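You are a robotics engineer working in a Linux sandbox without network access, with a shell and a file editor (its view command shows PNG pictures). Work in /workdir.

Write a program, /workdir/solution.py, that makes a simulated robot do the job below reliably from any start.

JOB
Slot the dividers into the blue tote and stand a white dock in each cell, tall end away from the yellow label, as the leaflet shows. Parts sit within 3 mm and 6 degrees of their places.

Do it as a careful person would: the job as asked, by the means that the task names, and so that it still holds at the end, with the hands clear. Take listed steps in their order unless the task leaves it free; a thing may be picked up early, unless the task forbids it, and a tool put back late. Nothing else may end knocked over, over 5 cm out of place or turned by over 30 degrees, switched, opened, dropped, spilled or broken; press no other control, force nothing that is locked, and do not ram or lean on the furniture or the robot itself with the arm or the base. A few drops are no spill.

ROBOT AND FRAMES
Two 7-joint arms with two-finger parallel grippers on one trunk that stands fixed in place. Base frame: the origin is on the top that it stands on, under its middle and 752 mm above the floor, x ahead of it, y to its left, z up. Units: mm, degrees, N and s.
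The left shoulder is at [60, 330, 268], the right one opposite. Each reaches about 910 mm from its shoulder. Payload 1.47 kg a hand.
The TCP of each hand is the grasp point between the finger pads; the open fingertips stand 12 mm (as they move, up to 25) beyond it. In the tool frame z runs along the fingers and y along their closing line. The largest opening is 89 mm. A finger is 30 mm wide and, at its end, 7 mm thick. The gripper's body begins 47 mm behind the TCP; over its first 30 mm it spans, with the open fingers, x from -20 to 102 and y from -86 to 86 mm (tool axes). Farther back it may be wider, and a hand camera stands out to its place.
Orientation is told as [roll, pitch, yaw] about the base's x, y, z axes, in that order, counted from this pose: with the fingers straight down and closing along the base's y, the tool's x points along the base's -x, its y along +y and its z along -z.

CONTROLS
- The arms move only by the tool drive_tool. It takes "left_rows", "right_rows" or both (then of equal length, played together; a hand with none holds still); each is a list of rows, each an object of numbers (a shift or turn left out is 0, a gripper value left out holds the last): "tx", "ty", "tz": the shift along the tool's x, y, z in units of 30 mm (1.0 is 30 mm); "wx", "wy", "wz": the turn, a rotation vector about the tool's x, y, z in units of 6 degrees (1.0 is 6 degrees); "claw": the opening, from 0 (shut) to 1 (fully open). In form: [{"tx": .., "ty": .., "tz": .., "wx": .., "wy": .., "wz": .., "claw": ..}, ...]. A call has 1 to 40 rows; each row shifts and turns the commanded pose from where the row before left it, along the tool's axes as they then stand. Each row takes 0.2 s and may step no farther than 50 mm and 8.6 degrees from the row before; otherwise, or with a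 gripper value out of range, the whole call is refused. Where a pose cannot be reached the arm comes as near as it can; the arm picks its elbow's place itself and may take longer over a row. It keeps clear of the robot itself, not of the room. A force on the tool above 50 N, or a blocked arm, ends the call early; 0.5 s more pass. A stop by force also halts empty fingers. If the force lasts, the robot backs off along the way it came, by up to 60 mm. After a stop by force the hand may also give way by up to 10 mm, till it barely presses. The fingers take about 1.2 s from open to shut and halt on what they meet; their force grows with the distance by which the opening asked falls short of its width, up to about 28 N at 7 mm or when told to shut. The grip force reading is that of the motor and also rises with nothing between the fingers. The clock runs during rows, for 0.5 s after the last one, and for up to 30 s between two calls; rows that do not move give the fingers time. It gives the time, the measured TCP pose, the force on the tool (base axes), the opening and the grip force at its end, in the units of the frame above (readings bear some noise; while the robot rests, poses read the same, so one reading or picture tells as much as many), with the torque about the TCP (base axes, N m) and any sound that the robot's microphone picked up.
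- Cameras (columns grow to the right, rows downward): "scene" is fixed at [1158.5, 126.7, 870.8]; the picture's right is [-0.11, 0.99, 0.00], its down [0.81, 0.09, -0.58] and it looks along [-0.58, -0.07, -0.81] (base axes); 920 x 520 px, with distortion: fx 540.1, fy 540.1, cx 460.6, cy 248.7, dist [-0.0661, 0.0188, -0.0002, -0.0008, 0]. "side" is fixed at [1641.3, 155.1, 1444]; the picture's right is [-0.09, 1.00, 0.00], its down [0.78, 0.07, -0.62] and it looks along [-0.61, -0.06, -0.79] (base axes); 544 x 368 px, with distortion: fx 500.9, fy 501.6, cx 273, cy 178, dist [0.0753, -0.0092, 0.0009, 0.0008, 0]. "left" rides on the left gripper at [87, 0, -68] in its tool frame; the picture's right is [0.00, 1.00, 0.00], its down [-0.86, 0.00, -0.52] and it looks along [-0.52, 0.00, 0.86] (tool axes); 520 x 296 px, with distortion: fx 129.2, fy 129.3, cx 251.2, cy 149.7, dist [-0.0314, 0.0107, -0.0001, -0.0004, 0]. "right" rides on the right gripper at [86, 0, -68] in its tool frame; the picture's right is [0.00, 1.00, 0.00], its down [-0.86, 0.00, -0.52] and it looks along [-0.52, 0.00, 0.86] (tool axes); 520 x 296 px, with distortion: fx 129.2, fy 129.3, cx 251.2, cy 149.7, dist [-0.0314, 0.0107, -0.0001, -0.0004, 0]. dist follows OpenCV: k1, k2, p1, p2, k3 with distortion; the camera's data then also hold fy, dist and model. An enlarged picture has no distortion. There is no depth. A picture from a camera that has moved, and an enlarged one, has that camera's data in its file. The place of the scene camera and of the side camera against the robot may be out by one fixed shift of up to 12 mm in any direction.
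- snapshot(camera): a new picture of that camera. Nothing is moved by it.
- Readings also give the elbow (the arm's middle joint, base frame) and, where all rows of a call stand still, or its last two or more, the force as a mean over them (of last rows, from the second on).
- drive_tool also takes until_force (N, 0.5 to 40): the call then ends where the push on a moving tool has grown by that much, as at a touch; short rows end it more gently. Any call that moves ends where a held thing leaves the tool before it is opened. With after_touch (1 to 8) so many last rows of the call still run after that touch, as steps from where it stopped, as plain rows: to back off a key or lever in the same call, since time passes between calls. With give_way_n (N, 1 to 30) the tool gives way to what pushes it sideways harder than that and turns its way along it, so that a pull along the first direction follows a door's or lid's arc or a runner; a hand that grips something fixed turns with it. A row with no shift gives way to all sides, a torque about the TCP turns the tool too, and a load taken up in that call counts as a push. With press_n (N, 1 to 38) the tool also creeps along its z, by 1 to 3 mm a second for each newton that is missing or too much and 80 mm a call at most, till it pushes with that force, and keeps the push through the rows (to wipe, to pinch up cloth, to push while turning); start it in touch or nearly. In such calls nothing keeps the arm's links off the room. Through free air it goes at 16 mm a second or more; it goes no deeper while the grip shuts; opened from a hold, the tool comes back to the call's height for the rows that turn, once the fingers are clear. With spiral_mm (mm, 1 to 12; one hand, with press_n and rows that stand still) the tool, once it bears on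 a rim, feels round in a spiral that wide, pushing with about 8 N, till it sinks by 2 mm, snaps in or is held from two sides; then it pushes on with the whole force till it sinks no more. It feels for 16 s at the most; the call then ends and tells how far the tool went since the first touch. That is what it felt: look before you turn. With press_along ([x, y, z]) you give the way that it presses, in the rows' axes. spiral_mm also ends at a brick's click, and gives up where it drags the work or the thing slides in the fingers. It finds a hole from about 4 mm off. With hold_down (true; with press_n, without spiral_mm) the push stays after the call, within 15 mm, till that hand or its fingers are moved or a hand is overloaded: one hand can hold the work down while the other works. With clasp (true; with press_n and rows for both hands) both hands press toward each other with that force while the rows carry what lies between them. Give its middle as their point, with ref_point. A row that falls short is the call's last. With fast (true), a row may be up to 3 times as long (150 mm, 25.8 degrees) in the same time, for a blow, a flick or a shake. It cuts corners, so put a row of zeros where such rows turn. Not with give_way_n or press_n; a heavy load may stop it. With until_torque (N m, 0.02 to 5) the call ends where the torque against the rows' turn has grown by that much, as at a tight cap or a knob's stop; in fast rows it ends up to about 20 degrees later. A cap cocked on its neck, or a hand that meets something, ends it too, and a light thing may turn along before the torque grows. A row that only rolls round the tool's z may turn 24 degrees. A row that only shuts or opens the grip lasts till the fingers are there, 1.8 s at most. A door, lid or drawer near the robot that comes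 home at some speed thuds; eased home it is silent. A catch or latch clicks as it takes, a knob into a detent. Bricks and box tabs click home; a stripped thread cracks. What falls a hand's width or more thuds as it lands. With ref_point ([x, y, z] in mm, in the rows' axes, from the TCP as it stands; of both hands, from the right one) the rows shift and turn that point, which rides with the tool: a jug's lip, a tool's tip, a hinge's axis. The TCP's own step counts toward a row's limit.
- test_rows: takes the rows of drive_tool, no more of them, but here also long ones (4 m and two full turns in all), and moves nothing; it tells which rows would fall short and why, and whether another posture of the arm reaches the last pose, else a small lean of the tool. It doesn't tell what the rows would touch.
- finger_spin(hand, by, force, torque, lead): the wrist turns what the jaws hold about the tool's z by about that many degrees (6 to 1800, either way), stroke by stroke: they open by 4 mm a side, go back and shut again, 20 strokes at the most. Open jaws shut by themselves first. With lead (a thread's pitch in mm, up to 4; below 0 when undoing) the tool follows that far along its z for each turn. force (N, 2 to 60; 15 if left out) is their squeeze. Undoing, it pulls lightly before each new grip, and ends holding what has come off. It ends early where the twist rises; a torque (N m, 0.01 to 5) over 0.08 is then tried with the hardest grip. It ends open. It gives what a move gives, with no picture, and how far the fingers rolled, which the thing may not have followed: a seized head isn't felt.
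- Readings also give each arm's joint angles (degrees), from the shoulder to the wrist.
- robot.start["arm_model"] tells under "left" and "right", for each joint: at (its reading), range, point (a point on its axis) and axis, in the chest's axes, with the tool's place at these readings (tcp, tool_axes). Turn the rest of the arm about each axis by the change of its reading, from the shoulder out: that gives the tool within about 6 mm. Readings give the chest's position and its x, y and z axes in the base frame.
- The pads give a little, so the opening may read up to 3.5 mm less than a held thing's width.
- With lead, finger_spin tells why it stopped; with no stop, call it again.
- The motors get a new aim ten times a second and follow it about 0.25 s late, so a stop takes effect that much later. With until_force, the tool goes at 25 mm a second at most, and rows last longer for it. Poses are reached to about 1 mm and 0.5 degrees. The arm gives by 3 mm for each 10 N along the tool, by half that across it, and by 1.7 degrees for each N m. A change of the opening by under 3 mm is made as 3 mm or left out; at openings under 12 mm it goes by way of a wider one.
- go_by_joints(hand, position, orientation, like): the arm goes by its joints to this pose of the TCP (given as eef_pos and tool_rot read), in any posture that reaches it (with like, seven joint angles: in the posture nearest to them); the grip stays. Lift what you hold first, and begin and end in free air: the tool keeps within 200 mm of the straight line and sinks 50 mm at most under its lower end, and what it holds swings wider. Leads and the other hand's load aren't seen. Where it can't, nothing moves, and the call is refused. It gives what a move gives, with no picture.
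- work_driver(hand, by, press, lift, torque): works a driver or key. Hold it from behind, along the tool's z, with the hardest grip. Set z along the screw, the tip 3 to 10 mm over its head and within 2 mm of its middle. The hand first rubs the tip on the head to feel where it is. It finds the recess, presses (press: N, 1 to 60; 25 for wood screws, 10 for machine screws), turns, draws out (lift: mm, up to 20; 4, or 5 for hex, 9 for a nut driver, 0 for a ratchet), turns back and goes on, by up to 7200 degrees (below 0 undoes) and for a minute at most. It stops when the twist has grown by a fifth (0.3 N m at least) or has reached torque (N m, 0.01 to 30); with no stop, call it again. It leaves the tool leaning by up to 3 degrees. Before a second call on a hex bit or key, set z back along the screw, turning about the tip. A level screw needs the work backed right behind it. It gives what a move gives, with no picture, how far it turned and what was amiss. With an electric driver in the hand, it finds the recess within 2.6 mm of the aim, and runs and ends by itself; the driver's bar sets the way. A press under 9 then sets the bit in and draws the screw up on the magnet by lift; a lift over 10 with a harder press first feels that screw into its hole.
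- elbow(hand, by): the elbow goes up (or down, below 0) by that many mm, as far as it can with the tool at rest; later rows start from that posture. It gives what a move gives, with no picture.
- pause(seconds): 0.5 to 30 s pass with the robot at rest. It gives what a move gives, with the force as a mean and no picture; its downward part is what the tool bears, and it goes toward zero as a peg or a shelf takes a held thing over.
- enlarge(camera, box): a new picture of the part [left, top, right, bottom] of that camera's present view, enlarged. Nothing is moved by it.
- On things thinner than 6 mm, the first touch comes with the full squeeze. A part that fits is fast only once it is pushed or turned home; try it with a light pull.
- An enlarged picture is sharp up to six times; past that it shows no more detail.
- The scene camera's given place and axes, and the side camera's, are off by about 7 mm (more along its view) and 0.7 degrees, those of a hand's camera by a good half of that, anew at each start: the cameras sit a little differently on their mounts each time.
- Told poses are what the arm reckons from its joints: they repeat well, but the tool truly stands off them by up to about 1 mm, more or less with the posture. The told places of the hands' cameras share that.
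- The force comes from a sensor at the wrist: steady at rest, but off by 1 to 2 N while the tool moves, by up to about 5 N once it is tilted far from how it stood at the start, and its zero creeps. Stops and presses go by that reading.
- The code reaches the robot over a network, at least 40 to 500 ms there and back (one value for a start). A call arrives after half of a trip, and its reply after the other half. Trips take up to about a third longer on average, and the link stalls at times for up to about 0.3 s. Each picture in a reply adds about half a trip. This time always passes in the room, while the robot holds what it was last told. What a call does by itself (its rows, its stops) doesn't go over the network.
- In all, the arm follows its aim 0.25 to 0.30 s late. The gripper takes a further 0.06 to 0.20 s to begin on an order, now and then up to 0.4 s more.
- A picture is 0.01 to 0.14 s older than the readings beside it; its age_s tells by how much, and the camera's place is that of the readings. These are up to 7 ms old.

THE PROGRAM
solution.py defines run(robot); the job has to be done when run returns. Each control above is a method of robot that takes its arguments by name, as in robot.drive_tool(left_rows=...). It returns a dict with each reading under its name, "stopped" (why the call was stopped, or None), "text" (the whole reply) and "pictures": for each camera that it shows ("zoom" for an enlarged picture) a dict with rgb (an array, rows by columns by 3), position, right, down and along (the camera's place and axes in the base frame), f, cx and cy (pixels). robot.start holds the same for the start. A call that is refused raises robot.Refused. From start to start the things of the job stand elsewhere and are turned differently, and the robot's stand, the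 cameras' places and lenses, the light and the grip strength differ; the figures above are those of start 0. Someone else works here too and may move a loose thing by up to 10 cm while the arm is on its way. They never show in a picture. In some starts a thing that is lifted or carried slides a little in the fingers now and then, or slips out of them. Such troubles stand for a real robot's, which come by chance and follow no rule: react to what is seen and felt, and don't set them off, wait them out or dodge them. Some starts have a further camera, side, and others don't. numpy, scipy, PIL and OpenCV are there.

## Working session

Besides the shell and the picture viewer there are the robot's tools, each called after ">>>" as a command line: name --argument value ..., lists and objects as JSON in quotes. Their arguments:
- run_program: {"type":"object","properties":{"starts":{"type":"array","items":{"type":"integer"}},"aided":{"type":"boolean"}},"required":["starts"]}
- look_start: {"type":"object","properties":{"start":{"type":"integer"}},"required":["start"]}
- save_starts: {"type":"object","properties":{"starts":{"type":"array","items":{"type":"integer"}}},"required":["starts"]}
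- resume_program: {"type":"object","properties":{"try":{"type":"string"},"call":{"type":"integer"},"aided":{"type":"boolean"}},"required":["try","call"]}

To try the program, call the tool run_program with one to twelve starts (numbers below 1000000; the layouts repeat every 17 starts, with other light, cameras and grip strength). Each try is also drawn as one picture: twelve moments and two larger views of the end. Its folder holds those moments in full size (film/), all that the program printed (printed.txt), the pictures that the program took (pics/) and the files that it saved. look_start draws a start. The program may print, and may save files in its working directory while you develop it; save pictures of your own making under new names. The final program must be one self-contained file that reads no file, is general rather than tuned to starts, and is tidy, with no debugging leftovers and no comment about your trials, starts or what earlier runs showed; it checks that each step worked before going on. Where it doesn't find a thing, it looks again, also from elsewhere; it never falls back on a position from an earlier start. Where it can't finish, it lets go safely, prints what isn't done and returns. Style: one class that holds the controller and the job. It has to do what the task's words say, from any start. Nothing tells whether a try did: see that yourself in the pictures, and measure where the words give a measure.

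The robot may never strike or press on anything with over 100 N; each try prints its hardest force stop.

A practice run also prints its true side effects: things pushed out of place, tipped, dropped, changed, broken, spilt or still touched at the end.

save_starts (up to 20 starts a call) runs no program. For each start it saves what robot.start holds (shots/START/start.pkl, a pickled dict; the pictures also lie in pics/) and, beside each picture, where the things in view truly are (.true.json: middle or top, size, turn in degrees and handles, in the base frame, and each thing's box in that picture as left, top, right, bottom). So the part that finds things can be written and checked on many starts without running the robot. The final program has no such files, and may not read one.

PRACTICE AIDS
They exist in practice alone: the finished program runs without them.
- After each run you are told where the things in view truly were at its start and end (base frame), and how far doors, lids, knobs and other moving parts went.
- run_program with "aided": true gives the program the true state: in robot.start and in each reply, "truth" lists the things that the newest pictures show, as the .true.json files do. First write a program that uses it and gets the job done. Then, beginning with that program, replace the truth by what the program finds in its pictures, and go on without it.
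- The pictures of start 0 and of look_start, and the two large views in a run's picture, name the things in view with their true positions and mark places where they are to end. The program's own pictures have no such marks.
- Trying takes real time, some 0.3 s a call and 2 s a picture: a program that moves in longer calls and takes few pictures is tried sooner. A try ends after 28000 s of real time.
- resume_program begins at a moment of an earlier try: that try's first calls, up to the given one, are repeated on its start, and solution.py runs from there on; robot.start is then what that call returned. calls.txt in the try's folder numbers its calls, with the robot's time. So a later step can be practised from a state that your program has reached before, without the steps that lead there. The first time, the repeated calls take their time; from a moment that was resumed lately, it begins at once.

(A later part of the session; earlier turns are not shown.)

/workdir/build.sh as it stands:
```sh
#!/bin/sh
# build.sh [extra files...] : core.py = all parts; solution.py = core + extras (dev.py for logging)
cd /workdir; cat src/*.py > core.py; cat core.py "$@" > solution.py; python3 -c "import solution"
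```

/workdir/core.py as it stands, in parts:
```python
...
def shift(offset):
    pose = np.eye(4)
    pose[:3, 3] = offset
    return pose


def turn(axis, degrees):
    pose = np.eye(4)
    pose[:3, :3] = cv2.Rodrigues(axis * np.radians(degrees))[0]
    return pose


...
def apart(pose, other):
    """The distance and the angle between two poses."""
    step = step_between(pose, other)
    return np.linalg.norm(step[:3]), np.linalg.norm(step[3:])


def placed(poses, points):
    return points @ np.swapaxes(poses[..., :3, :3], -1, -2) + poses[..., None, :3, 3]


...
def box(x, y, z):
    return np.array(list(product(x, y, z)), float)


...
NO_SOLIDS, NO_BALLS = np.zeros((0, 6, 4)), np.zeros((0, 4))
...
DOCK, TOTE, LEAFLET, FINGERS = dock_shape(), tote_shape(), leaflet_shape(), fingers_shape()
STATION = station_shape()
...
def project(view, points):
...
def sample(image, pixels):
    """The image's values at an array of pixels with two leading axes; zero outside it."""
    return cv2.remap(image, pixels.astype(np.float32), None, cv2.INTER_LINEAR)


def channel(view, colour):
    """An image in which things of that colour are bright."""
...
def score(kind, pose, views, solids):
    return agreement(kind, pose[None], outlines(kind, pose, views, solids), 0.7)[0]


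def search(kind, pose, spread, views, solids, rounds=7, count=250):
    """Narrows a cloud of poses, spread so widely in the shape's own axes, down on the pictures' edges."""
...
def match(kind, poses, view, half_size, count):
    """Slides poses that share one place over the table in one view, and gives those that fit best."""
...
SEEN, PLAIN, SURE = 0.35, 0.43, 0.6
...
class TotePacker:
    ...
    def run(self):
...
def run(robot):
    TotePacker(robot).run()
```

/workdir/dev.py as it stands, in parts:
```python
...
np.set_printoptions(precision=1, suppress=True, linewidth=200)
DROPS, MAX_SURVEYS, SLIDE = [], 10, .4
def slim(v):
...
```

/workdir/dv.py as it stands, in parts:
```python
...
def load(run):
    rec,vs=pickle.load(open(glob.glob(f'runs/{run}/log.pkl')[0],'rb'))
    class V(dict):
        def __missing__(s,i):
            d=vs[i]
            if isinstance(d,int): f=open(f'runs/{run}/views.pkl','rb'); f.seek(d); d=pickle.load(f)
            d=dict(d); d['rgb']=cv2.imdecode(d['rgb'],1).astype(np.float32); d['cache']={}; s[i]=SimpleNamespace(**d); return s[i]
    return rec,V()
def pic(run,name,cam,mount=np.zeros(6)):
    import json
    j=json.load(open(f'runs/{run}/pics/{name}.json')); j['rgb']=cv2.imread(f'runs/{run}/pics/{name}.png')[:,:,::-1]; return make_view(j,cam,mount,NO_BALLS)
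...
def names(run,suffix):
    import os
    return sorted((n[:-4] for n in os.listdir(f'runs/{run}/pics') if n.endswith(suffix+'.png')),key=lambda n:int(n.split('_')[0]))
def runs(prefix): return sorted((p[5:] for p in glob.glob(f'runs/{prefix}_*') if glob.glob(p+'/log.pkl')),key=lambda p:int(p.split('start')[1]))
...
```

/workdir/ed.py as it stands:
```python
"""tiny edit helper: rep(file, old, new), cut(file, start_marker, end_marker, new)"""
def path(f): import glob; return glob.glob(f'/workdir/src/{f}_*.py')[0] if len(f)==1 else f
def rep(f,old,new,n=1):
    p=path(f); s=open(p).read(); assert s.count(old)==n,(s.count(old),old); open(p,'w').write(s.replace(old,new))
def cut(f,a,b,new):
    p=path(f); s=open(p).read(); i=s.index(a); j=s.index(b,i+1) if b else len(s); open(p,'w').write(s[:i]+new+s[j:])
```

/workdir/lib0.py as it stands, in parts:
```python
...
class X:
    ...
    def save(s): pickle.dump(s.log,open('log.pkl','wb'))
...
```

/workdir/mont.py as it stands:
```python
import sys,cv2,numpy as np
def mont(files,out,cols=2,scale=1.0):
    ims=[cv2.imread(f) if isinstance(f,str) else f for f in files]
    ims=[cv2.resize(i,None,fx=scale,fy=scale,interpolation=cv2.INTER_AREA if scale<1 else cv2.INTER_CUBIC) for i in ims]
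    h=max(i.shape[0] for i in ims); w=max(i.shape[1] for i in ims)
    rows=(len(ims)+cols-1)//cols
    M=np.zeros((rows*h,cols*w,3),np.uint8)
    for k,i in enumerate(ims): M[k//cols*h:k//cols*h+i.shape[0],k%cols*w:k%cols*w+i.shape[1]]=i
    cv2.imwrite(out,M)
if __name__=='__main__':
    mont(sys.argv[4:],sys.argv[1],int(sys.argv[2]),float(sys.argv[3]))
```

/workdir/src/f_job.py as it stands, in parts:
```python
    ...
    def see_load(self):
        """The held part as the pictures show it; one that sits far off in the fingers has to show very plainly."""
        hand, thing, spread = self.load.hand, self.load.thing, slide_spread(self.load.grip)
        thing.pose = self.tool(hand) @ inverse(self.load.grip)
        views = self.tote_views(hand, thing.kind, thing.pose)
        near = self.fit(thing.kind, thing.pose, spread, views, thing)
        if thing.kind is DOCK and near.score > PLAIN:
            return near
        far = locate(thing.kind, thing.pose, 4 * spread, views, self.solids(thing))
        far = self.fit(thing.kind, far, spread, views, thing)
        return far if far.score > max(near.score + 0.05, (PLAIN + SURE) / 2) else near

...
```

>>> run_program --starts '[258,259,260,261,262,263,265,266]' --aided true

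```text
start 258: the program ran to its end; ended at 832 s after 590 calls; force stops 0; side effects: none; picture: runs/039_start258/film.png
truly, at the start (base frame, mm): long divider middle [260.0, -131.0, 20.0], turned 0.0 degrees; long divider middle [260.0, -93.0, 20.0], turned 0.0 degrees; long divider middle [260.0, -55.0, 20.0], turned 0.0 degrees; cross divider middle [740.0, -131.0, 20.0], turned 0.0 degrees; cross divider middle [740.0, -93.0, 20.0], turned 0.0 degrees; white charging dock middle [333.0, -287.0, 27.0], turned 4.0 degrees; white charging dock middle [253.0, -287.0, 27.0], turned 0.0 degrees; white charging dock middle [181.0, -287.0, 27.0], turned 3.0 degrees; white charging dock middle [332.0, -199.0, 27.0], turned 4.0 degrees; white charging dock middle [256.0, -199.0, 27.0], turned 1.0 degrees; white charging dock middle [180.0, -199.0, 27.0], turned -3.0 degrees; white charging dock middle [667.0, -287.0, 27.0], turned 1.0 degrees; white charging dock middle [743.0, -287.0, 27.0], turned 3.0 degrees; white charging dock middle [821.0, -287.0, 27.0], turned 4.0 degrees; white charging dock middle [667.0, -199.0, 27.0], turned 3.0 degrees; white charging dock middle [743.0, -199.0, 27.0], turned -2.0 degrees
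truly, at the end (base frame, mm): long divider middle [551.0, -196.0, 24.0], turned -90.0 degrees; long divider middle [500.0, -196.0, 24.0], turned -90.0 degrees; long divider middle [448.0, -195.0, 24.0], turned -90.0 degrees; cross divider middle [499.0, -158.0, 24.0], turned 0.0 degrees; cross divider middle [499.0, -232.0, 24.0], turned 0.0 degrees; white charging dock middle [422.0, -195.0, 31.0], turned 0.0 degrees; white charging dock middle [526.0, -121.0, 31.0], turned 0.0 degrees; white charging dock middle [422.0, -120.0, 31.0], turned -1.0 degrees; white charging dock middle [474.0, -194.0, 31.0], turned 0.0 degrees; white charging dock middle [577.0, -123.0, 31.0], turned 1.0 degrees; white charging dock middle [475.0, -122.0, 31.0], turned 2.0 degrees; white charging dock middle [526.0, -196.0, 31.0], turned -1.0 degrees; white charging dock middle [422.0, -269.0, 31.0], turned 0.0 degrees; white charging dock middle [576.0, -269.0, 31.0], turned 0.0 degrees; white charging dock middle [576.0, -197.0, 31.0], turned 2.0 degrees; white charging dock middle [473.0, -269.0, 31.0], turned 0.0 degrees

start 259: the program ran to its end; ended at 793 s after 557 calls; force stops 0; side effects: none; picture: runs/039_start259/film.png
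truly, at the start (base frame, mm): long divider middle [359.0, 72.0, 22.0], turned 50.0 degrees; long divider middle [330.0, 97.0, 22.0], turned 50.0 degrees; long divider middle [301.0, 121.0, 22.0], turned 50.0 degrees; cross divider middle [669.0, 438.0, 22.0], turned 50.0 degrees; cross divider middle [640.0, 463.0, 22.0], turned 50.0 degrees; white charging dock middle [525.0, 27.0, 29.0], turned 54.0 degrees; white charging dock middle [473.0, -34.0, 29.0], turned 49.0 degrees; white charging dock middle [446.0, -116.0, 29.0], turned -9.0 degrees; white charging dock middle [457.0, 84.0, 29.0], turned 53.0 degrees; white charging dock middle [408.0, 25.0, 29.0], turned 51.0 degrees; white charging dock middle [349.0, -42.0, 29.0], turned 14.0 degrees; white charging dock middle [741.0, 282.0, 29.0], turned 51.0 degrees; white charging dock middle [788.0, 324.0, 29.0], turned 39.0 degrees; white charging dock middle [883.0, 393.0, 29.0], turned -89.0 degrees; white charging dock middle [674.0, 339.0, 29.0], turned 53.0 degrees; white charging dock middle [723.0, 397.0, 29.0], turned 48.0 degrees
truly, at the end (base frame, mm): long divider middle [529.0, 174.0, 26.0], turned 140.0 degrees; long divider middle [563.0, 213.0, 26.0], turned 140.0 degrees; long divider middle [596.0, 253.0, 26.0], turned 140.0 degrees; cross divider middle [591.0, 189.0, 26.0], turned 50.0 degrees; cross divider middle [535.0, 237.0, 26.0], turned 50.0 degrees; white charging dock middle [546.0, 195.0, 33.0], turned 51.0 degrees; white charging dock middle [513.0, 154.0, 33.0], turned 51.0 degrees; white charging dock middle [490.0, 242.0, 33.0], turned 50.0 degrees; white charging dock middle [556.0, 320.0, 33.0], turned 50.0 degrees; white charging dock middle [524.0, 279.0, 33.0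], turned 50.0 degrees; white charging dock middle [456.0, 203.0, 33.0], turned 50.0 degrees; white charging dock middle [569.0, 107.0, 33.0], turned 51.0 degrees; white charging dock middle [634.0, 185.0, 33.0], turned 48.0 degrees; white charging dock middle [669.0, 225.0, 33.0], turned 49.0 degrees; white charging dock middle [580.0, 233.0, 33.0], turned 51.0 degrees; white charging dock middle [612.0, 273.0, 33.0], turned 50.0 degrees

start 260: the program ran to its end; ended at 993 s after 659 calls; force stops 0; side effects: none; picture: runs/039_start260/film.png
truly, at the start (base frame, mm): long divider middle [358.0, 35.0, 21.0], turned 38.0 degrees; long divider middle [335.0, 65.0, 21.0], turned 38.0 degrees; long divider middle [311.0, 95.0, 21.0], turned 38.0 degrees; cross divider middle [736.0, 331.0, 21.0], turned 38.0 degrees; cross divider middle [712.0, 361.0, 21.0], turned 38.0 degrees; white charging dock middle [512.0, -43.0, 28.0], turned 43.0 degrees; white charging dock middle [449.0, -92.0, 28.0], turned 38.0 degrees; white charging dock middle [382.0, -176.0, 28.0], turned 56.0 degrees; white charging dock middle [457.0, 26.0, 28.0], turned 42.0 degrees; white charging dock middle [397.0, -21.0, 28.0], turned 39.0 degrees; white charging dock middle [337.0, -68.0, 28.0], turned 35.0 degrees; white charging dock middle [775.0, 163.0, 28.0], turned 39.0 degrees; white charging dock middle [859.0, 157.0, 26.0], turned 33.0 degrees; white charging dock middle [702.0, 415.0, 28.0], turned 105.0 degrees; white charging dock middle [721.0, 233.0, 28.0], turned 42.0 degrees; white charging dock middle [780.0, 279.0, 28.0], turned 36.0 degrees
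truly, at the end (base frame, mm): long divider middle [546.0, 101.0, 25.0], turned 128.0 degrees; long divider middle [586.0, 133.0, 25.0], turned -52.0 degrees; long divider middle [627.0, 164.0, 25.0], turned 128.0 degrees; cross divider middle [609.0, 103.0, 25.0], turned 38.0 degrees; cross divider middle [564.0, 161.0, 25.0], turned 38.0 degrees; white charging dock middle [565.0, 116.0, 32.0], turned 38.0 degrees; white charging dock middle [561.0, 205.0, 32.0], turned 38.0 degrees; white charging dock middle [480.0, 142.0, 32.0], turned 39.0 degrees; white charging dock middle [526.0, 84.0, 32.0], turned 38.0 degrees; white charging dock middle [602.0, 237.0, 32.0], turned 38.0 degrees; white charging dock middle [521.0, 173.0, 32.0], turned 38.0 degrees; white charging dock middle [570.0, 27.0, 32.0], turned 38.0 degrees; white charging dock middle [653.0, 92.0, 32.0], turned 39.0 degrees; white charging dock middle [606.0, 148.0, 32.0], turned 38.0 degrees; white charging dock middle [648.0, 179.0, 32.0], turned 40.0 degrees; white charging dock middle [612.0, 59.0, 32.0], turned 38.0 degrees

start 261: the program ran to its end; ended at 1229 s after 867 calls; force stops 0; side effects: none; picture: runs/039_start261/film.png
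truly, at the start (base frame, mm): long divider middle [340.0, 42.0, 20.0], turned 42.0 degrees; long divider middle [315.0, 71.0, 20.0], turned 42.0 degrees; long divider middle [290.0, 99.0, 20.0], turned 42.0 degrees; cross divider middle [699.0, 361.0, 20.0], turned 42.0 degrees; cross divider middle [674.0, 389.0, 20.0], turned 42.0 degrees; white charging dock middle [498.0, -26.0, 27.0], turned 46.0 degrees; white charging dock middle [461.0, -97.0, 27.0], turned 33.0 degrees; white charging dock middle [384.0, -127.0, 27.0], turned 45.0 degrees; white charging dock middle [440.0, 40.0, 27.0], turned 45.0 degrees; white charging dock middle [382.0, -11.0, 27.0], turned 43.0 degrees; white charging dock middle [325.0, -62.0, 27.0], turned 39.0 degrees; white charging dock middle [786.0, 137.0, 23.0], turned 10.0 degrees; white charging dock middle [805.0, 246.0, 27.0], turned 45.0 degrees; white charging dock middle [864.0, 298.0, 27.0], turned 46.0 degrees; white charging dock middle [691.0, 262.0, 27.0], turned 45.0 degrees; white charging dock middle [747.0, 312.0, 27.0], turned 39.0 degrees
truly, at the end (base frame, mm): long divider middle [523.0, 120.0, 24.0], turned 131.0 degrees; long divider middle [562.0, 154.0, 24.0], turned 131.0 degrees; long divider middle [600.0, 188.0, 24.0], turned 131.0 degrees; cross divider middle [586.0, 126.0, 24.0], turned 41.0 degrees; cross divider middle [538.0, 182.0, 24.0], turned 41.0 degrees; white charging dock middle [542.0, 136.0, 31.0], turned 44.0 degrees; white charging dock middle [571.0, 260.0, 31.0], turned 42.0 degrees; white charging dock middle [494.0, 190.0, 31.0], turned 41.0 degrees; white charging dock middle [504.0, 102.0, 31.0], turned 42.0 degrees; white charging dock middle [533.0, 225.0, 31.0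], turned 42.0 degrees; white charging dock middle [454.0, 159.0, 31.0], turned 43.0 degrees; white charging dock middle [630.0, 116.0, 31.0], turned 42.0 degrees; white charging dock middle [553.0, 47.0, 31.0], turned 42.0 degrees; white charging dock middle [668.0, 151.0, 31.0], turned 42.0 degrees; white charging dock middle [581.0, 172.0, 31.0], turned 42.0 degrees; white charging dock middle [619.0, 205.0, 31.0], turned 42.0 degrees

start 262: the program ran to its end; ended at 1042 s after 605 calls; force stops 0; side effects: none; picture: runs/039_start262/film.png
truly, at the start (base frame, mm): long divider middle [368.0, 115.0, 21.0], turned 50.0 degrees; long divider middle [339.0, 139.0, 21.0], turned 50.0 degrees; long divider middle [310.0, 164.0, 21.0], turned 50.0 degrees; cross divider middle [678.0, 481.0, 21.0], turned 50.0 degrees; cross divider middle [649.0, 506.0, 21.0], turned 50.0 degrees; white charging dock middle [561.0, 64.0, 28.0], turned -122.0 degrees; white charging dock middle [483.0, 9.0, 28.0], turned 49.0 degrees; white charging dock middle [436.0, -46.0, 28.0], turned 53.0 degrees; white charging dock middle [467.0, 126.0, 28.0], turned 54.0 degrees; white charging dock middle [417.0, 68.0, 28.0], turned 51.0 degrees; white charging dock middle [368.0, 10.0, 28.0], turned 47.0 degrees; white charging dock middle [750.0, 325.0, 28.0], turned 51.0 degrees; white charging dock middle [799.0, 383.0, 28.0], turned 53.0 degrees; white charging dock middle [849.0, 443.0, 28.0], turned 54.0 degrees; white charging dock middle [683.0, 383.0, 28.0], turned 53.0 degrees; white charging dock middle [732.0, 440.0, 28.0], turned 48.0 degrees
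truly, at the end (base frame, mm): long divider middle [539.0, 217.0, 25.0], turned 140.0 degrees; long divider middle [573.0, 257.0, 25.0], turned 140.0 degrees; long divider middle [606.0, 296.0, 25.0], turned 140.0 degrees; cross divider middle [601.0, 233.0, 25.0], turned 50.0 degrees; cross divider middle [545.0, 280.0, 25.0], turned 50.0 degrees; white charging dock middle [555.0, 237.0, 32.0], turned 51.0 degrees; white charging dock middle [523.0, 197.0, 32.0], turned 50.0 degrees; white charging dock middle [566.0, 363.0, 32.0], turned 50.0 degrees; white charging dock middle [533.0, 324.0, 32.0], turned 48.0 degrees; white charging dock middle [466.0, 246.0, 32.0], turned 49.0 degrees; white charging dock middle [500.0, 285.0, 32.0], turned 50.0 degrees; white charging dock middle [578.0, 150.0, 32.0], turned 50.0 degrees; white charging dock middle [644.0, 229.0, 32.0], turned 50.0 degrees; white charging dock middle [678.0, 268.0, 32.0], turned 51.0 degrees; white charging dock middle [589.0, 276.0, 32.0], turned 50.0 degrees; white charging dock middle [622.0, 316.0, 32.0], turned 50.0 degrees

start 263: the program ran to its end; ended at 872 s after 611 calls; force stops 0; side effects: none; picture: runs/039_start263/film.png
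truly, at the start (base frame, mm): long divider middle [402.0, 35.0, 18.0], turned 48.0 degrees; long divider middle [373.0, 60.0, 18.0], turned 48.0 degrees; long divider middle [345.0, 85.0, 18.0], turned 48.0 degrees; cross divider middle [723.0, 391.0, 18.0], turned 48.0 degrees; cross divider middle [694.0, 417.0, 18.0], turned 48.0 degrees; white charging dock middle [582.0, 3.0, 25.0], turned -136.0 degrees; white charging dock middle [513.0, -75.0, 25.0], turned 48.0 degrees; white charging dock middle [465.0, -128.0, 25.0], turned 51.0 degrees; white charging dock middle [483.0, 57.0, 25.0], turned -26.0 degrees; white charging dock middle [450.0, -14.0, 25.0], turned 49.0 degrees; white charging dock middle [399.0, -70.0, 25.0], turned 45.0 degrees; white charging dock middle [790.0, 233.0, 25.0], turned 49.0 degrees; white charging dock middle [854.0, 265.0, 25.0], turned -122.0 degrees; white charging dock middle [916.0, 330.0, 25.0], turned -2.0 degrees; white charging dock middle [725.0, 292.0, 25.0], turned 51.0 degrees; white charging dock middle [775.0, 348.0, 25.0], turned 46.0 degrees
truly, at the end (base frame, mm): long divider middle [575.0, 131.0, 22.0], turned 138.0 degrees; long divider middle [609.0, 170.0, 22.0], turned 138.0 degrees; long divider middle [644.0, 208.0, 22.0], turned 138.0 degrees; cross divider middle [637.0, 146.0, 22.0], turned 48.0 degrees; cross divider middle [582.0, 195.0, 22.0], turned 48.0 degrees; white charging dock middle [591.0, 151.0, 29.0], turned 49.0 degrees; white charging dock middle [557.0, 114.0, 29.0], turned 47.0 degrees; white charging dock middle [537.0, 200.0, 29.0], turned 47.0 degrees; white charging dock middle [606.0, 278.0, 29.0], turned 49.0 degrees; white charging dock middle [571.0, 240.0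, 29.0], turned 47.0 degrees; white charging dock middle [504.0, 160.0, 29.0], turned 48.0 degrees; white charging dock middle [611.0, 64.0, 29.0], turned 47.0 degrees; white charging dock middle [681.0, 140.0, 29.0], turned 47.0 degrees; white charging dock middle [715.0, 179.0, 29.0], turned 46.0 degrees; white charging dock middle [627.0, 189.0, 29.0], turned 46.0 degrees; white charging dock middle [660.0, 228.0, 29.0], turned 48.0 degrees

start 265: the program ran to its end; ended at 1132 s after 678 calls; force stops 0; side effects: none; picture: runs/039_start265/film.png
truly, at the start (base frame, mm): long divider middle [341.0, 93.0, 16.0], turned 41.0 degrees; long divider middle [316.0, 122.0, 16.0], turned 41.0 degrees; long divider middle [291.0, 151.0, 16.0], turned 41.0 degrees; cross divider middle [703.0, 408.0, 16.0], turned 41.0 degrees; cross divider middle [678.0, 437.0, 16.0], turned 41.0 degrees; white charging dock middle [498.0, 24.0, 23.0], turned 45.0 degrees; white charging dock middle [438.0, -29.0, 23.0], turned 41.0 degrees; white charging dock middle [383.0, -76.0, 23.0], turned 44.0 degrees; white charging dock middle [440.0, 90.0, 23.0], turned 45.0 degrees; white charging dock middle [382.0, 40.0, 23.0], turned 42.0 degrees; white charging dock middle [325.0, -10.0, 23.0], turned 38.0 degrees; white charging dock middle [733.0, 233.0, 23.0], turned 28.0 degrees; white charging dock middle [808.0, 293.0, 23.0], turned 44.0 degrees; white charging dock middle [873.0, 331.0, 23.0], turned -124.0 degrees; white charging dock middle [693.0, 310.0, 23.0], turned 44.0 degrees; white charging dock middle [750.0, 359.0, 23.0], turned 39.0 degrees
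truly, at the end (base frame, mm): long divider middle [526.0, 169.0, 20.0], turned 131.0 degrees; long divider middle [565.0, 203.0, 20.0], turned 131.0 degrees; long divider middle [603.0, 237.0, 20.0], turned 131.0 degrees; cross divider middle [589.0, 175.0, 20.0], turned 41.0 degrees; cross divider middle [540.0, 230.0, 20.0], turned 41.0 degrees; white charging dock middle [544.0, 186.0, 27.0], turned 42.0 degrees; white charging dock middle [506.0, 153.0, 27.0], turned 41.0 degrees; white charging dock middle [458.0, 208.0, 27.0], turned 41.0 degrees; white charging dock middle [575.0, 309.0, 27.0], turned 43.0 degrees; white charging dock middle [536.0, 275.0, 27.0], turned 41.0 degrees; white charging dock middle [497.0, 244.0, 27.0], turned 42.0 degrees; white charging dock middle [622.0, 253.0, 27.0], turned 41.0 degrees; white charging dock middle [593.0, 132.0, 27.0], turned 42.0 degrees; white charging dock middle [670.0, 198.0, 27.0], turned 41.0 degrees; white charging dock middle [583.0, 220.0, 27.0], turned 40.0 degrees; white charging dock middle [553.0, 98.0, 27.0], turned 41.0 degrees

start 266: the program ran to its end; ended at 941 s after 631 calls; force stops 0; side effects: none; picture: runs/039_start266/film.png
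truly, at the start (base frame, mm): long divider middle [381.0, 60.0, 19.0], turned 47.0 degrees; long divider middle [353.0, 86.0, 19.0], turned 47.0 degrees; long divider middle [325.0, 112.0, 19.0], turned 47.0 degrees; cross divider middle [708.0, 411.0, 19.0], turned 47.0 degrees; cross divider middle [681.0, 437.0, 19.0], turned 47.0 degrees; white charging dock middle [544.0, 7.0, 26.0], turned 51.0 degrees; white charging dock middle [495.0, -69.0, 26.0], turned 52.0 degrees; white charging dock middle [428.0, -157.0, 24.0], turned -40.0 degrees; white charging dock middle [480.0, 67.0, 26.0], turned 51.0 degrees; white charging dock middle [428.0, 11.0, 26.0], turned 48.0 degrees; white charging dock middle [368.0, -31.0, 26.0], turned -112.0 degrees; white charging dock middle [810.0, 233.0, 25.0], turned 59.0 degrees; white charging dock middle [825.0, 307.0, 26.0], turned 50.0 degrees; white charging dock middle [878.0, 364.0, 26.0], turned 51.0 degrees; white charging dock middle [709.0, 312.0, 26.0], turned 50.0 degrees; white charging dock middle [760.0, 367.0, 26.0], turned 45.0 degrees
truly, at the end (base frame, mm): long divider middle [556.0, 155.0, 23.0], turned 137.0 degrees; long divider middle [592.0, 193.0, 23.0], turned 137.0 degrees; long divider middle [627.0, 230.0, 23.0], turned 137.0 degrees; cross divider middle [619.0, 167.0, 23.0], turned 47.0 degrees; cross divider middle [565.0, 218.0, 23.0], turned 47.0 degrees; white charging dock middle [574.0, 173.0, 30.0], turned 47.0 degrees; white charging dock middle [538.0, 137.0, 30.0], turned 49.0 degrees; white charging dock middle [485.0, 185.0, 30.0], turned 46.0 degrees; white charging dock middle [590.0, 300.0, 30.0], turned 49.0 degrees; white charging dock middle [556.0, 262.0, 30.0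], turned 47.0 degrees; white charging dock middle [520.0, 224.0, 30.0], turned 47.0 degrees; white charging dock middle [593.0, 85.0, 30.0], turned 47.0 degrees; white charging dock middle [627.0, 122.0, 30.0], turned 47.0 degrees; white charging dock middle [698.0, 199.0, 30.0], turned 48.0 degrees; white charging dock middle [610.0, 211.0, 30.0], turned 48.0 degrees; white charging dock middle [644.0, 250.0, 30.0], turned 48.0 degrees
```

```bash
cd /workdir; python3 dg.py 039 | cut -c1-200; grep -c SLIDE runs/039_*/log.txt | cut -d: -f2 | tr '\n' ' '; python3 ev.py 039 | cut -c1-220; python3 ev.py 035 | cut -c1-220; cat ev.py
```

```text
== 258 L3 The tote is packed. calls 590 t 832.2 real 838 cpu 49 rss 226
  276 !dock:is_not_where_ S <183 > P297:35/0 OK
== 259 L4 The tote is packed. calls 557 t 792.3 real 792 cpu 52 rss 225
== 260 L5 The tote is packed. calls 659 t 992.1 real 966 cpu 91 rss 229
== 261 L6 The tote is packed. calls 867 t 1227.5 real 1222 cpu 103 rss 226
  271 stuck stuck stuck !dock:would_not_go_ S <198 > P345:35/0 OK
  405 stuck stuck stuck stuck !dock:would_not_go_ S <261 > P481:35/0 OK
  654 !dock:could_not_be_ S ?dock <329 > P670:61/30 P697:35/0 OK
  733 !dock:could_not_be_ S <370 > P753:61/29 P780:35/15 OK
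== 262 L7 The tote is packed. calls 605 t 1039.2 real 1009 cpu 55 rss 226
== 263 L8 The tote is packed. calls 611 t 871.2 real 866 cpu 59 rss 229
== 265 L10 The tote is packed. calls 678 t 1131.9 real 1129 cpu 99 rss 225
  149 stuck stuck stuck !cross:would_not_go S ?dock <195 > P202:2/4 OK
== 266 L11 The tote is packed. calls 631 t 940.8 real 922 cpu 54 rss 226
  587 !dock:slipped_out. S <250 > P602:35/0 OK
9 6 5 8 5 4 10 6 start258 mean [-0.5 -0.3  0.5  0.3] sd [0.7 1.  0.  1. ] worst [1.4 1.8 2.3] yaw 2 div 1.1
start259 mean [-0.4  0.   0.5  0.3] sd [0.6 0.8 0.  0.9] worst [1.2 1.8 2. ] yaw 2 div 1.1
start260 mean [-0.5 -0.5  0.5  0.3] sd [0.8 0.6 0.  0.6] worst [1.6 1.6 1.6] yaw 2 div 0.8
start261 mean [-0.3  0.4  0.5  0.6] sd [0.5 0.9 0.  0.7] worst [1.3 1.5 2.4] yaw 2 div 0.9
start262 mean [ 0.2 -0.2  0.5  0.1] sd [0.4 0.5 0.  0.8] worst [0.8 0.9 1.2] yaw 2 div 1.2
start263 mean [-0.3  0.8  0.5 -0.7] sd [0.6 1.  0.  1. ] worst [1.7 2.  2.1] yaw 2 div 1.0
start265 mean [0.7 0.7 0.5 0.4] sd [0.7 0.7 0.  0.8] worst [1.8 1.8 3.1] yaw 2 div 1.2
start266 mean [0.5 0.3 0.5 0.6] sd [0.7 0.8 0.  0.9] worst [1.7 1.7 1.8] yaw 2 div 1.3
all [-0.08, 0.14, 0.78, 0.91] hover seen [0.06, 0.04, 0.32, 0.34] hover true [-0.03, 0.37, 0.55, 0.51] hover vis err [0.08, -0.33, 0.59, 0.48] put vis err [0.32, -0.16, 0.61, 0.49] hover->put true [-0.01, -0.38, 0.63, 1.
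start248 mean [-24.  -12.7  -3.5 -14.9] sd [168.    9.2   0.   47.7] worst [242.2 242.8 243.3] yaw 165 div 249.2
start249 mean [-0.6  1.1  0.5  0.3] sd [0.7 0.7 0.  0.6] worst [2.1 2.1 2.3] yaw 1 div 1.3
start250 mean [-0.2 -0.6  0.5  0. ] sd [0.6 0.8 0.  0.9] worst [1.6 1.7 2.5] yaw 2 div 1.8
start251 mean [-0.4  0.5  0.5  0.2] sd [0.7 0.7 0.  1. ] worst [1.6 1.6 1.7] yaw 2 div 1.6
start252 mean [ 1.   0.   1.5 -0.6] sd [0.8 0.8 0.  0.9] worst [1.7 2.3 2.5] yaw 2 div 1.5
start253 mean [-0.1 -0.5  0.5  0.1] sd [0.7 0.7 0.  0.7] worst [1.5 1.6 1.6] yaw 2 div 1.4
start254 mean [-0.8  0.3  0.5  0.2] sd [0.6 0.7 0.  0.7] worst [1.5 1.7 2.1] yaw 1 div 1.5
start255 mean [-0.4  0.7  0.5  0.7] sd [0.8 0.7 0.  0.7] worst [1.7 1.7 1.9] yaw 2 div 1.9
start256 mean [-0.8 -0.7  0.5  0. ] sd [0.7 0.7 0.  0.4] worst [1.9 2.  2.1] yaw 1 div 1.9
start257 mean [ 42.7  -2.4  -1.3 -15.2] sd [97.9  8.9  2.6 50.2] worst [165.4 167.3 244.8] yaw 174 div 1.3
all [-0.28, 0.12, 0.89, 0.95] hover seen [0.11, -0.01, 0.29, 0.35] hover true [-0.17, -0.06, 0.73, 0.68] hover vis err [0.28, 0.04, 0.66, 0.63] put vis err [0.47, 0.16, 0.73, 0.56] hover->put true [-0.07, -0.01, 0.79, 0.
"""true final errors of seated parts from aided logs: python3 ev.py RUN [v]"""
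from dv import *
def errs(T,G):
    out=[]
    for t in T:
        k=next(k for k in (DOCK,LONG,CROSS) if k.name in t['name']); P=inverse(G)@shift(t['centre'])@turn(Z,t['yaw'])
        i=min((i for i in range(17) if PLACES[i][0] is k),key=lambda i:np.linalg.norm(PLACES[i][1][:3,3]-P[:3,3])); m=360 if k is DOCK else 180
        out.append(np.r_[i,P[:3,3]-PLACES[i][1][:3,3],(step_between(PLACES[i][1],P)[5]+m/2)%m-m/2])
    return np.array(out)
if __name__=='__main__':
  A=[];B=[]
  for run in runs(sys.argv[1]):
    rec,V=load(run); G=true_tote(rec); F=rec[-1]['tote']; T=next(r['truth'] for r in rec[::-1] if len(r['truth'])>=16); E=errs([t for t in T if 'dock' in t['name'] or 'divider' in t['name']],G); D=E[E[:,0]>4]; d=np.hypot(D[:,1],D[:,2])
    print(run[4:],'mean',D[:,1:].mean(0),'sd',D[:,1:].std(0),'worst',np.sort(d)[-3:],'yaw %.0f'%np.abs(D[:,4]).max(),'div %.1f'%np.linalg.norm(E[E[:,0]<5,1:4],axis=1).max())
    if d.max()<6:
      A+=list(D)
      for a,b in zip(rec,rec[1:]):
        if a['who']=='line_up' and b['who']=='put' and a['kind']=='dock' and np.abs(step_between(F,b['pose'])[:2]).max()<100:
            n=lambda r:min((t for t in r['truth']),key=lambda t:np.linalg.norm(t['centre']-r['out'][:3,3])); q=step_between(F,b['pose'])[:2]
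            row=np.r_[step_between(F,a['out'])[:2]-q,step_between(G,shift(n(a)['centre']))[:2]-q,step_between(F,b['out'])[:2]-q,step_between(G,shift(n(b)['centre']))[:2]-q]
            if np.abs(row).max()<8: B.append(row)
  A=np.array(A); B=np.array(B); rms=lambda x:np.round(np.r_[x.mean(0),x.std(0)],2).tolist()
  print('all',rms(A[:,1:3]),'hover seen',rms(B[:,:2]),'hover true',rms(B[:,2:4]),'hover vis err',rms(B[:,:2]-B[:,2:4]),'put vis err',rms(B[:,4:6]-B[:,6:8]),'hover->put true',rms(B[:,6:8]-B[:,2:4]),'seen',rms(B[:,4:6]-B[:,:2]),'put seen',rms(B[:,4:6]),sep='\n' if 0 else ' ')
  if len(sys.argv)>2:
    for i in range(5,17): print(PLACES[i][1][:2,3],rms(A[A[:,0]==i,1:3]))
```

```bash
cd /workdir; awk '/^PICK 271|^PICK 405/{p=1;n=0} p&&n++<13' runs/039_start261/log.txt | grep -v "anchor" | cut -c1-130; grep -B1 -A5 "^PICK 654" runs/039_start261/log.txt | cut -c1-170; awk '/^PICK 654/{p=1} p' runs/039_start261/log.txt | grep "adopt\|LOST\|PICK\|SLIDE\|Setb\|stop" | head -20 | cut -c1-170;  grep -c UNSEATED runs/039_*/log.txt | cut -d: -f2 | tr '\n' ' '; grep -h UNSEATED runs/03[59]_*/log.txt | awk '{gsub(/[][]/," "); if ($4>27&&$4<28) print}'
```

```text
1 1 3 2 2 2 3 3   UNSEATED  77.1 -3.1 27.5 -0.  -0.  -0.4 
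  UNSEATED  -77.2  71.   27.5  -0.   -0.   -0.2 
  UNSEATED  -25.6  -3.   27.5  -0.   -0.    0.2 
  UNSEATED  77.2 70.7 27.5 -0.   0.   0.8 
  UNSEATED  -74.9  -2.5  27.5  -0.    0.    0.6 
  UNSEATED  77.1 70.7 27.5 -0.  -0.  -0.8 
  UNSEATED  -76.4  -2.4  27.5  -0.   -0.   -1.3 
```

```bash
cd /workdir; grep -B14 -m1 "lower False" runs/039_start261/log.txt | grep -v anchor | cut -c1-130 | tail -12; awk '/^PICK/{p=($2>380&&$2<410)} p' runs/039_start261/log.txt | grep -v anchor | head -9 | cut -c1-130;  awk '/^PICK/{p=($2>640&&$2<760)} p' runs/039_start261/log.txt | grep "adopt\|LOST\|PICK\|SLIDE\|Setb\|stop\| pick " | head -22 | cut -c1-150
```

```text
PICK 245 dock left cost -2.0 0.0 0.1 [-242.9   -4.5   23.5    0.     0.     1. ] -> [25.7 73.4 32.5  0. ] lean 0 w 35 t 358.9 real
  fit 145 pick dock 0.71 alt 0.42 moved [-0.9  2.8 -0.   0.  -0.   0.7] ERR [ 0.4 -0.1 -2. ] yaw 0.5 tilt 0/0
  SLIDE -24
  opening 35.2
  fit 147 line_up dock 0.08 moved [ 0.2  4.1  1.1 -0.9  0.4  0. ] ERR [  1.  -19.6  -1.4] yaw 1.0 tilt 1/0
  fit 148 line_up dock 0.51 moved [-0.3  0.3 -0.3 -0.1 -0.1  0.2] ERR [ 0.4 -0.9 -1. ] yaw -0.7 tilt 2/0
  fit 149 line_up dock 0.05 moved [ 0.1  0.6  0.3 -0.9  0.3  0.2] ERR [  0.8 -23.2  -2.4] yaw 1.1 tilt 1/0
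  fit 150 line_up dock 0.50 moved [-0.2  0.4 -0.4  0.  -0.1  0.2] ERR [ 0.3 -0.9 -1.1] yaw -0.6 tilt 2/0
  fit 151 line_up dock 0.06 moved [ 0.3 -0.3  0.4  2.4  0.4  0.1] ERR [  0.9 -24.   -2.8] yaw 1.5 tilt 2/0
  fit 152 line_up dock 0.41 moved [-0.6  0.8 -0.7 -0.1 -0.1 -0.4] ERR [ 0.6 -0.9 -1.3] yaw 1.3 tilt 2/0
  stop 271 drive_tool stopped in row 9 (left hand): the force on the tool changed  [ 0.3  0.1 -0.1]
  lower False [ 1.  -3.9 38. ] opening 35.2 [ 0.1  0.2 -0.4]
PICK 647 dock left cost -8.3 3.9 0.0 [333.6   6.3  24.8  -0.6  -0.8 116.5] -> [170.  -50.   23.5  90. ] lean 30 w 61 t 865.2 real 927 cpu 69 rss 226
  fit 299 pick dock 0.76 alt 0.53 moved [-0.8 -0.5 -0.  -0.   0.  -0.2] ERR [13.3 98.1 -0.7] yaw 112.0 tilt 1/0
  SLIDE -21
  stop 654 drive_tool stopped in row 19 (left hand): the force on the tool changed [-0.2  0.6  0.7]
Setback: a dock could not be gripped.
  adopt dock 0.69 [335.1   5.   25.2  -1.   -0.7 118.2] ERR [14.1 97.2 -0.3] yaw 114.0 tilt 1/0
  LOST 329 []
PICK 670 dock left cost -8.3 3.8 0.0 [335.1   5.   25.2  -1.   -0.7 118.2] -> [170.  -50.   23.5  90. ] lean 30 w 61 t 903.3 real 959 cpu 76 rss 226
  fit 330 pick dock 0.68 alt 0.20 moved [-0.5 -1.7  0.   0.  -0.   0.1] ERR [15.8 97.6 -0.3] yaw 114.1 tilt 1/0
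PICK 697 dock left cost -2.0 1.7 0.1 [171.5 -50.3  23.5   0.   -0.   90. ] -> [-25.7 -73.4  32.5   0. ] lean 0 w 35 t 947.9 real 997 cpu 78 rss 226
  fit 338 pick dock 0.73 alt 0.47 moved [ 0.1  0.7 -0.   0.  -0.  -0.6] ERR [ 94.4 -51.8  -6. ] yaw 89.2 tilt 0/0
PICK 724 dock right cost -6.8 0.0 0.0 [ 155.9 -161.3   22.     8.8    0.9  -31.8] -> [-170.   -95.    23.5  -90. ] lean 42 w 61 t 984.3 real 1033 cpu 
  fit 344 pick dock 0.71 alt 0.30 moved [-1.1 -1.  -0.   0.   0.  -0.2] ERR [-0.5 -0.5  0.4] yaw -0.1 tilt 9/10
  SLIDE 22
  stop 733 drive_tool stopped in row 23 (right hand): the force on the tool change [-0.7 -0.1 -0.5]
Setback: a dock could not be gripped.
  adopt dock 0.75 [ 163.  -161.5   21.3    8.1   -0.   -33.1] ERR [ 1.  -0.8 -0.2] yaw -1.3 tilt 8/10
  LOST 370 []
PICK 753 dock left cost -8.4 8.5 0.0 [ 163.  -161.5   21.3    8.1   -0.   -33.1] -> [245.   -5.   23.5   0. ] lean 29 w 61 t 1035.5 real 1070 cpu 91 r
  fit 371 pick dock 0.78 alt 0.47 moved [ 0.4 -0.1 -0.   0.  -0.   0.5] ERR [ 1.3 -1.2 -0.2] yaw -0.8 tilt 8/10
  stop 774 drive_tool stopped in row 17 (left hand): the force on the tool changed [-0.7  0.6  0.5]
```

```bash
cd /workdir; python3 - <<'E'
from ed import *
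rep('src/f_job.py','far.score > max(near.score + 0.05, (PLAIN + SURE) / 2)','far.score > near.score + (0.25 if thing.kind is DOCK else 0.05)')
rep('src/f_job.py','"""The held part as the pictures show it; one that sits far off in the fingers has to show very plainly."""','"""The held part as the pictures show it: near where it should be, unless it is much plainer elsewhere."""')
rep('dev.py','[], 10, .4','[], 14, 0')
E
./build.sh dev.py
```

```text
(no output)
```

>>> resume_program --try "035_start257" --call 529 --aided true

```text
start 257: the program ran to its end; ended at 977 s after 50 calls; force stops 0; side effects: none; picture: runs/040_start257/film.png
truly, at the start (base frame, mm): long divider middle [363.0, 131.0, 25.0], turned 47.0 degrees; long divider middle [335.0, 157.0, 25.0], turned 47.0 degrees; long divider middle [307.0, 184.0, 25.0], turned 47.0 degrees; cross divider middle [692.0, 481.0, 25.0], turned 47.0 degrees; cross divider middle [664.0, 507.0, 25.0], turned 47.0 degrees; white charging dock middle [549.0, 50.0, 31.0], turned 40.0 degrees; white charging dock middle [472.0, 20.0, 32.0], turned 46.0 degrees; white charging dock middle [422.0, -33.0, 32.0], turned 50.0 degrees; white charging dock middle [462.0, 138.0, 32.0], turned 50.0 degrees; white charging dock middle [401.0, 88.0, 32.0], turned -170.0 degrees; white charging dock middle [357.0, 27.0, 32.0], turned 44.0 degrees; white charging dock middle [755.0, 321.0, 32.0], turned 48.0 degrees; white charging dock middle [808.0, 376.0, 32.0], turned 50.0 degrees; white charging dock middle [861.0, 433.0, 32.0], turned 51.0 degrees; white charging dock middle [692.0, 382.0, 32.0], turned 50.0 degrees; white charging dock middle [743.0, 436.0, 32.0], turned 45.0 degrees
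truly, at the end (base frame, mm): long divider middle [539.0, 225.0, 29.0], turned 137.0 degrees; long divider middle [574.0, 263.0, 29.0], turned 137.0 degrees; long divider middle [609.0, 301.0, 29.0], turned 137.0 degrees; cross divider middle [601.0, 237.0, 29.0], turned 47.0 degrees; cross divider middle [547.0, 288.0, 29.0], turned 47.0 degrees; white charging dock middle [520.0, 207.0, 36.0], turned 47.0 degrees; white charging dock middle [574.0, 368.0, 36.0], turned 47.0 degrees; white charging dock middle [492.0, 89.0, 28.0], turned -127.0 degrees; white charging dock middle [538.0, 332.0, 36.0], turned 48.0 degrees; white charging dock middle [502.0, 295.0, 36.0], turned 46.0 degrees; white charging dock middle [468.0, 256.0, 36.0], turned 47.0 degrees; white charging dock middle [591.0, 280.0, 36.0], turned 46.0 degrees; white charging dock middle [808.0, 376.0, 32.0], turned 50.0 degrees; white charging dock middle [861.0, 433.0, 32.0], turned 51.0 degrees; white charging dock middle [556.0, 243.0, 36.0], turned 47.0 degrees; white charging dock middle [743.0, 436.0, 32.0], turned 45.0 degrees
```

```bash
cd /workdir; cat runs/040_start257/log.txt | cut -c1-200 | head -40; ls runs/040_start257/pics | grep png | head -20 | tr '\n' ' '
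```

```text
LIMITS [(-1, -1), (-1, -1), (-1, -1)]
Setback: the tote was not found.
Setback: the tote was not found.
Setback: the leaflet was not found.
Setback: the tote was not found.
Setback: the tote was not found.
Setback: the tote was not found.
Setback: the tote was not found.
Setback: the tote was not found.
Traceback (most recent call last):
  File "solution.py", line 1517, in run
    try: d.run()
         ~~~~~^^
  File "solution.py", line 1418, in run
    self.park(hand)
    ~~~~~~~~~^^^^^^
  File "solution.py", line 864, in park
    if np.abs(self.joints(hand) - self.rests[hand]).max() > 15:
                                  ~~~~~~~~~~^^^^^^
KeyError: 'left'
END calls 46 t 972.3 real 73 cpu 36 rss 186
580_zoom.png 581_scene.png 582_left.png 583_right.png 584_side.png 587_scene.png 588_side.png 589_left.png 590_right.png 593_scene.png 594_side.png 595_left.png 596_right.png 599_scene.png 600_side.png 603_scene.png 604_side.png 605_left.png 606_right.png 609_scene.png 
```

```bash
cd /workdir; rm -f v/a.png; python3 - <<'E'
from dv import *
P='runs/040_start257/pics/'
mont([cv2.resize(cv2.imread(P+n+'.png'),(620,360)) for n in ('587_scene','588_side','589_left','590_right')],'v/a.png',2,1)
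E
```

```text
(no output)
```

View /workdir/v/a.png

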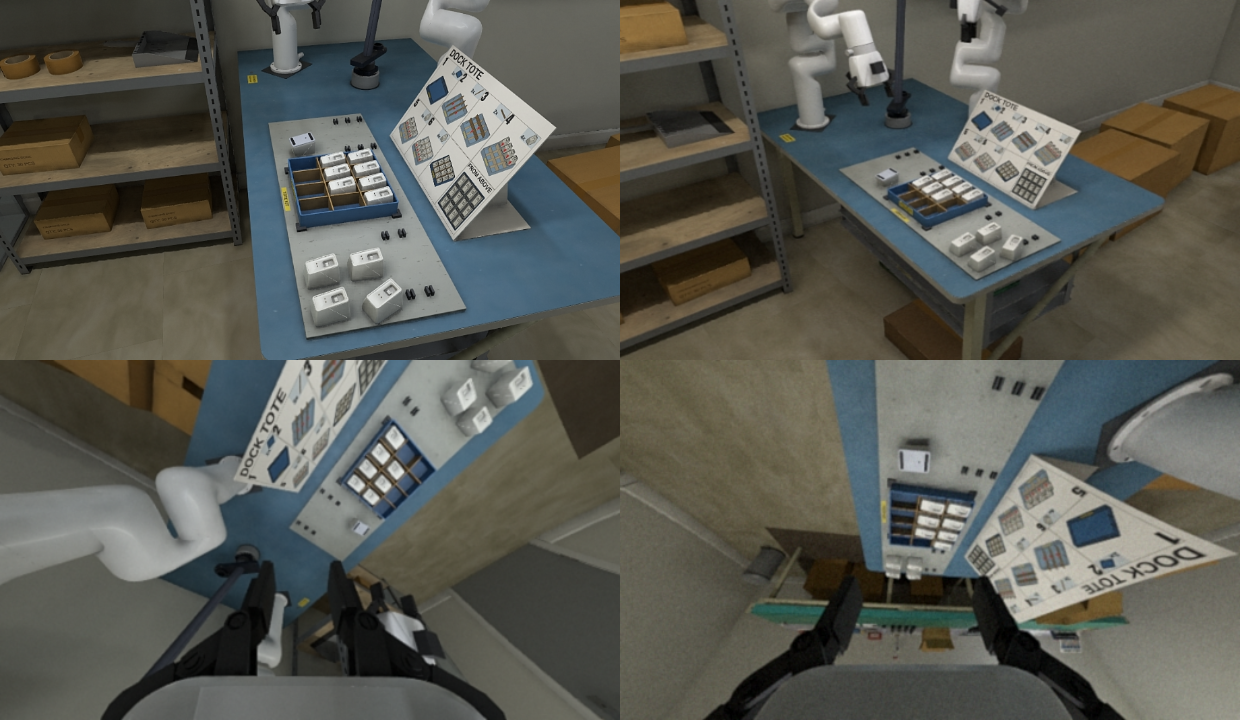

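```bash
cd /workdir; cat > t74.py <<'E'
"""tote finder margins"""
from dv import *
from multiprocessing import Pool
turns = np.array([shift([500, 0, 4]) @ turn(Z, yaw) for yaw in range(0, 180, 3)])
labels = np.vstack([box(range(-30, 31, 5), [-113], range(10, 31, 5)), box(range(-30, 31, 5), range(-140, -119, 5), [0])])
def job(run):
    rec,V=load(run if '040' not in run else '035_start257'); F=rec[0]['tote']; out=[]
    for cam in ('scene','side'):
        n=names(run,'_'+cam)
        if len(n)<2 and cam=='scene' or not n: continue
        view=pic(run,n[min(1,len(n)-1)],cam); C=[]
        for k,pose in enumerate(match(TOTE, turns, view, 600, 10)):
            pose = search(TOTE, pose, [3, 3, 0, 0, 0, 1.5], [view], NO_SOLIDS)
            sides = np.array([pose @ turn(Z, yaw) for yaw in range(0, 360, 90)])
            yellow = np.sort(sample(channel(view, "yellow"), project(view, placed(sides, labels))))[:, -20:].mean(1); p=sides[yellow.argmax()]; a=apart(F,p)
            q=search(STATION,p,[6,6,6,.5,.5,1.5],[view],NO_SOLIDS)
            C.append((a[0]<50 and a[1]<8,k,yellow.max(),score(TOTE,pose,[view],NO_SOLIDS),score(STATION,q,[view],NO_SOLIDS)))
        C=np.array(C); T=C[C[:,0]==1]; W=C[(C[:,0]==0)&(C[:,2]>20)]
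        out.append([int(run[:3]),int(run[9:]),cam=='side',*(T[0,1:] if len(T) else [99,0,0,0]),*(np.r_[W[:,1].min(),W[:,2:].max(0)] if len(W) else [99,0,0,0])])
    return out
with Pool(2) as p: R=np.array(sum(p.map(job,sum((runs(x) for x in sys.argv[1:]),[]),1),[]))
np.set_printoptions(precision=2); np.save('v/r74.npy',R)
for s in (0,1): q=R[(R[:,2]==s)&(R[:,0]!=40)]; print(len(q),q[:,3:].min(0),q[:,3:].max(0),sep='\n'); print(q[q[:,3]>0][:8])
print(R[R[:,0]==40])
E
OMP_NUM_THREADS=1 timeout 570 python3 t74.py 040 018 022 023 026 031 033 035 039
```

```text
77
[ 0.   30.83  0.31  0.32  1.    0.    0.    0.  ]
[ 0.   84.21  0.66  0.64 99.   62.95  0.57  0.5 ]
[]
77
[0. 0. 0. 0. 1. 0. 0. 0.]
[99.   79.15  0.64  0.65 99.   53.4   0.46  0.53]
[[ 26. 224.   1.  99.   0.   0.   0.  99.   0.   0.   0.]
 [ 35. 255.   1.  99.   0.   0.   0.  99.   0.   0.   0.]]
[[ 40.   257.     0.     4.    68.43   0.23   0.56   7.    58.21   0.25   0.17]
 [ 40.   257.     1.    99.     0.     0.     0.     4.    32.93   0.17   0.1 ]]
```

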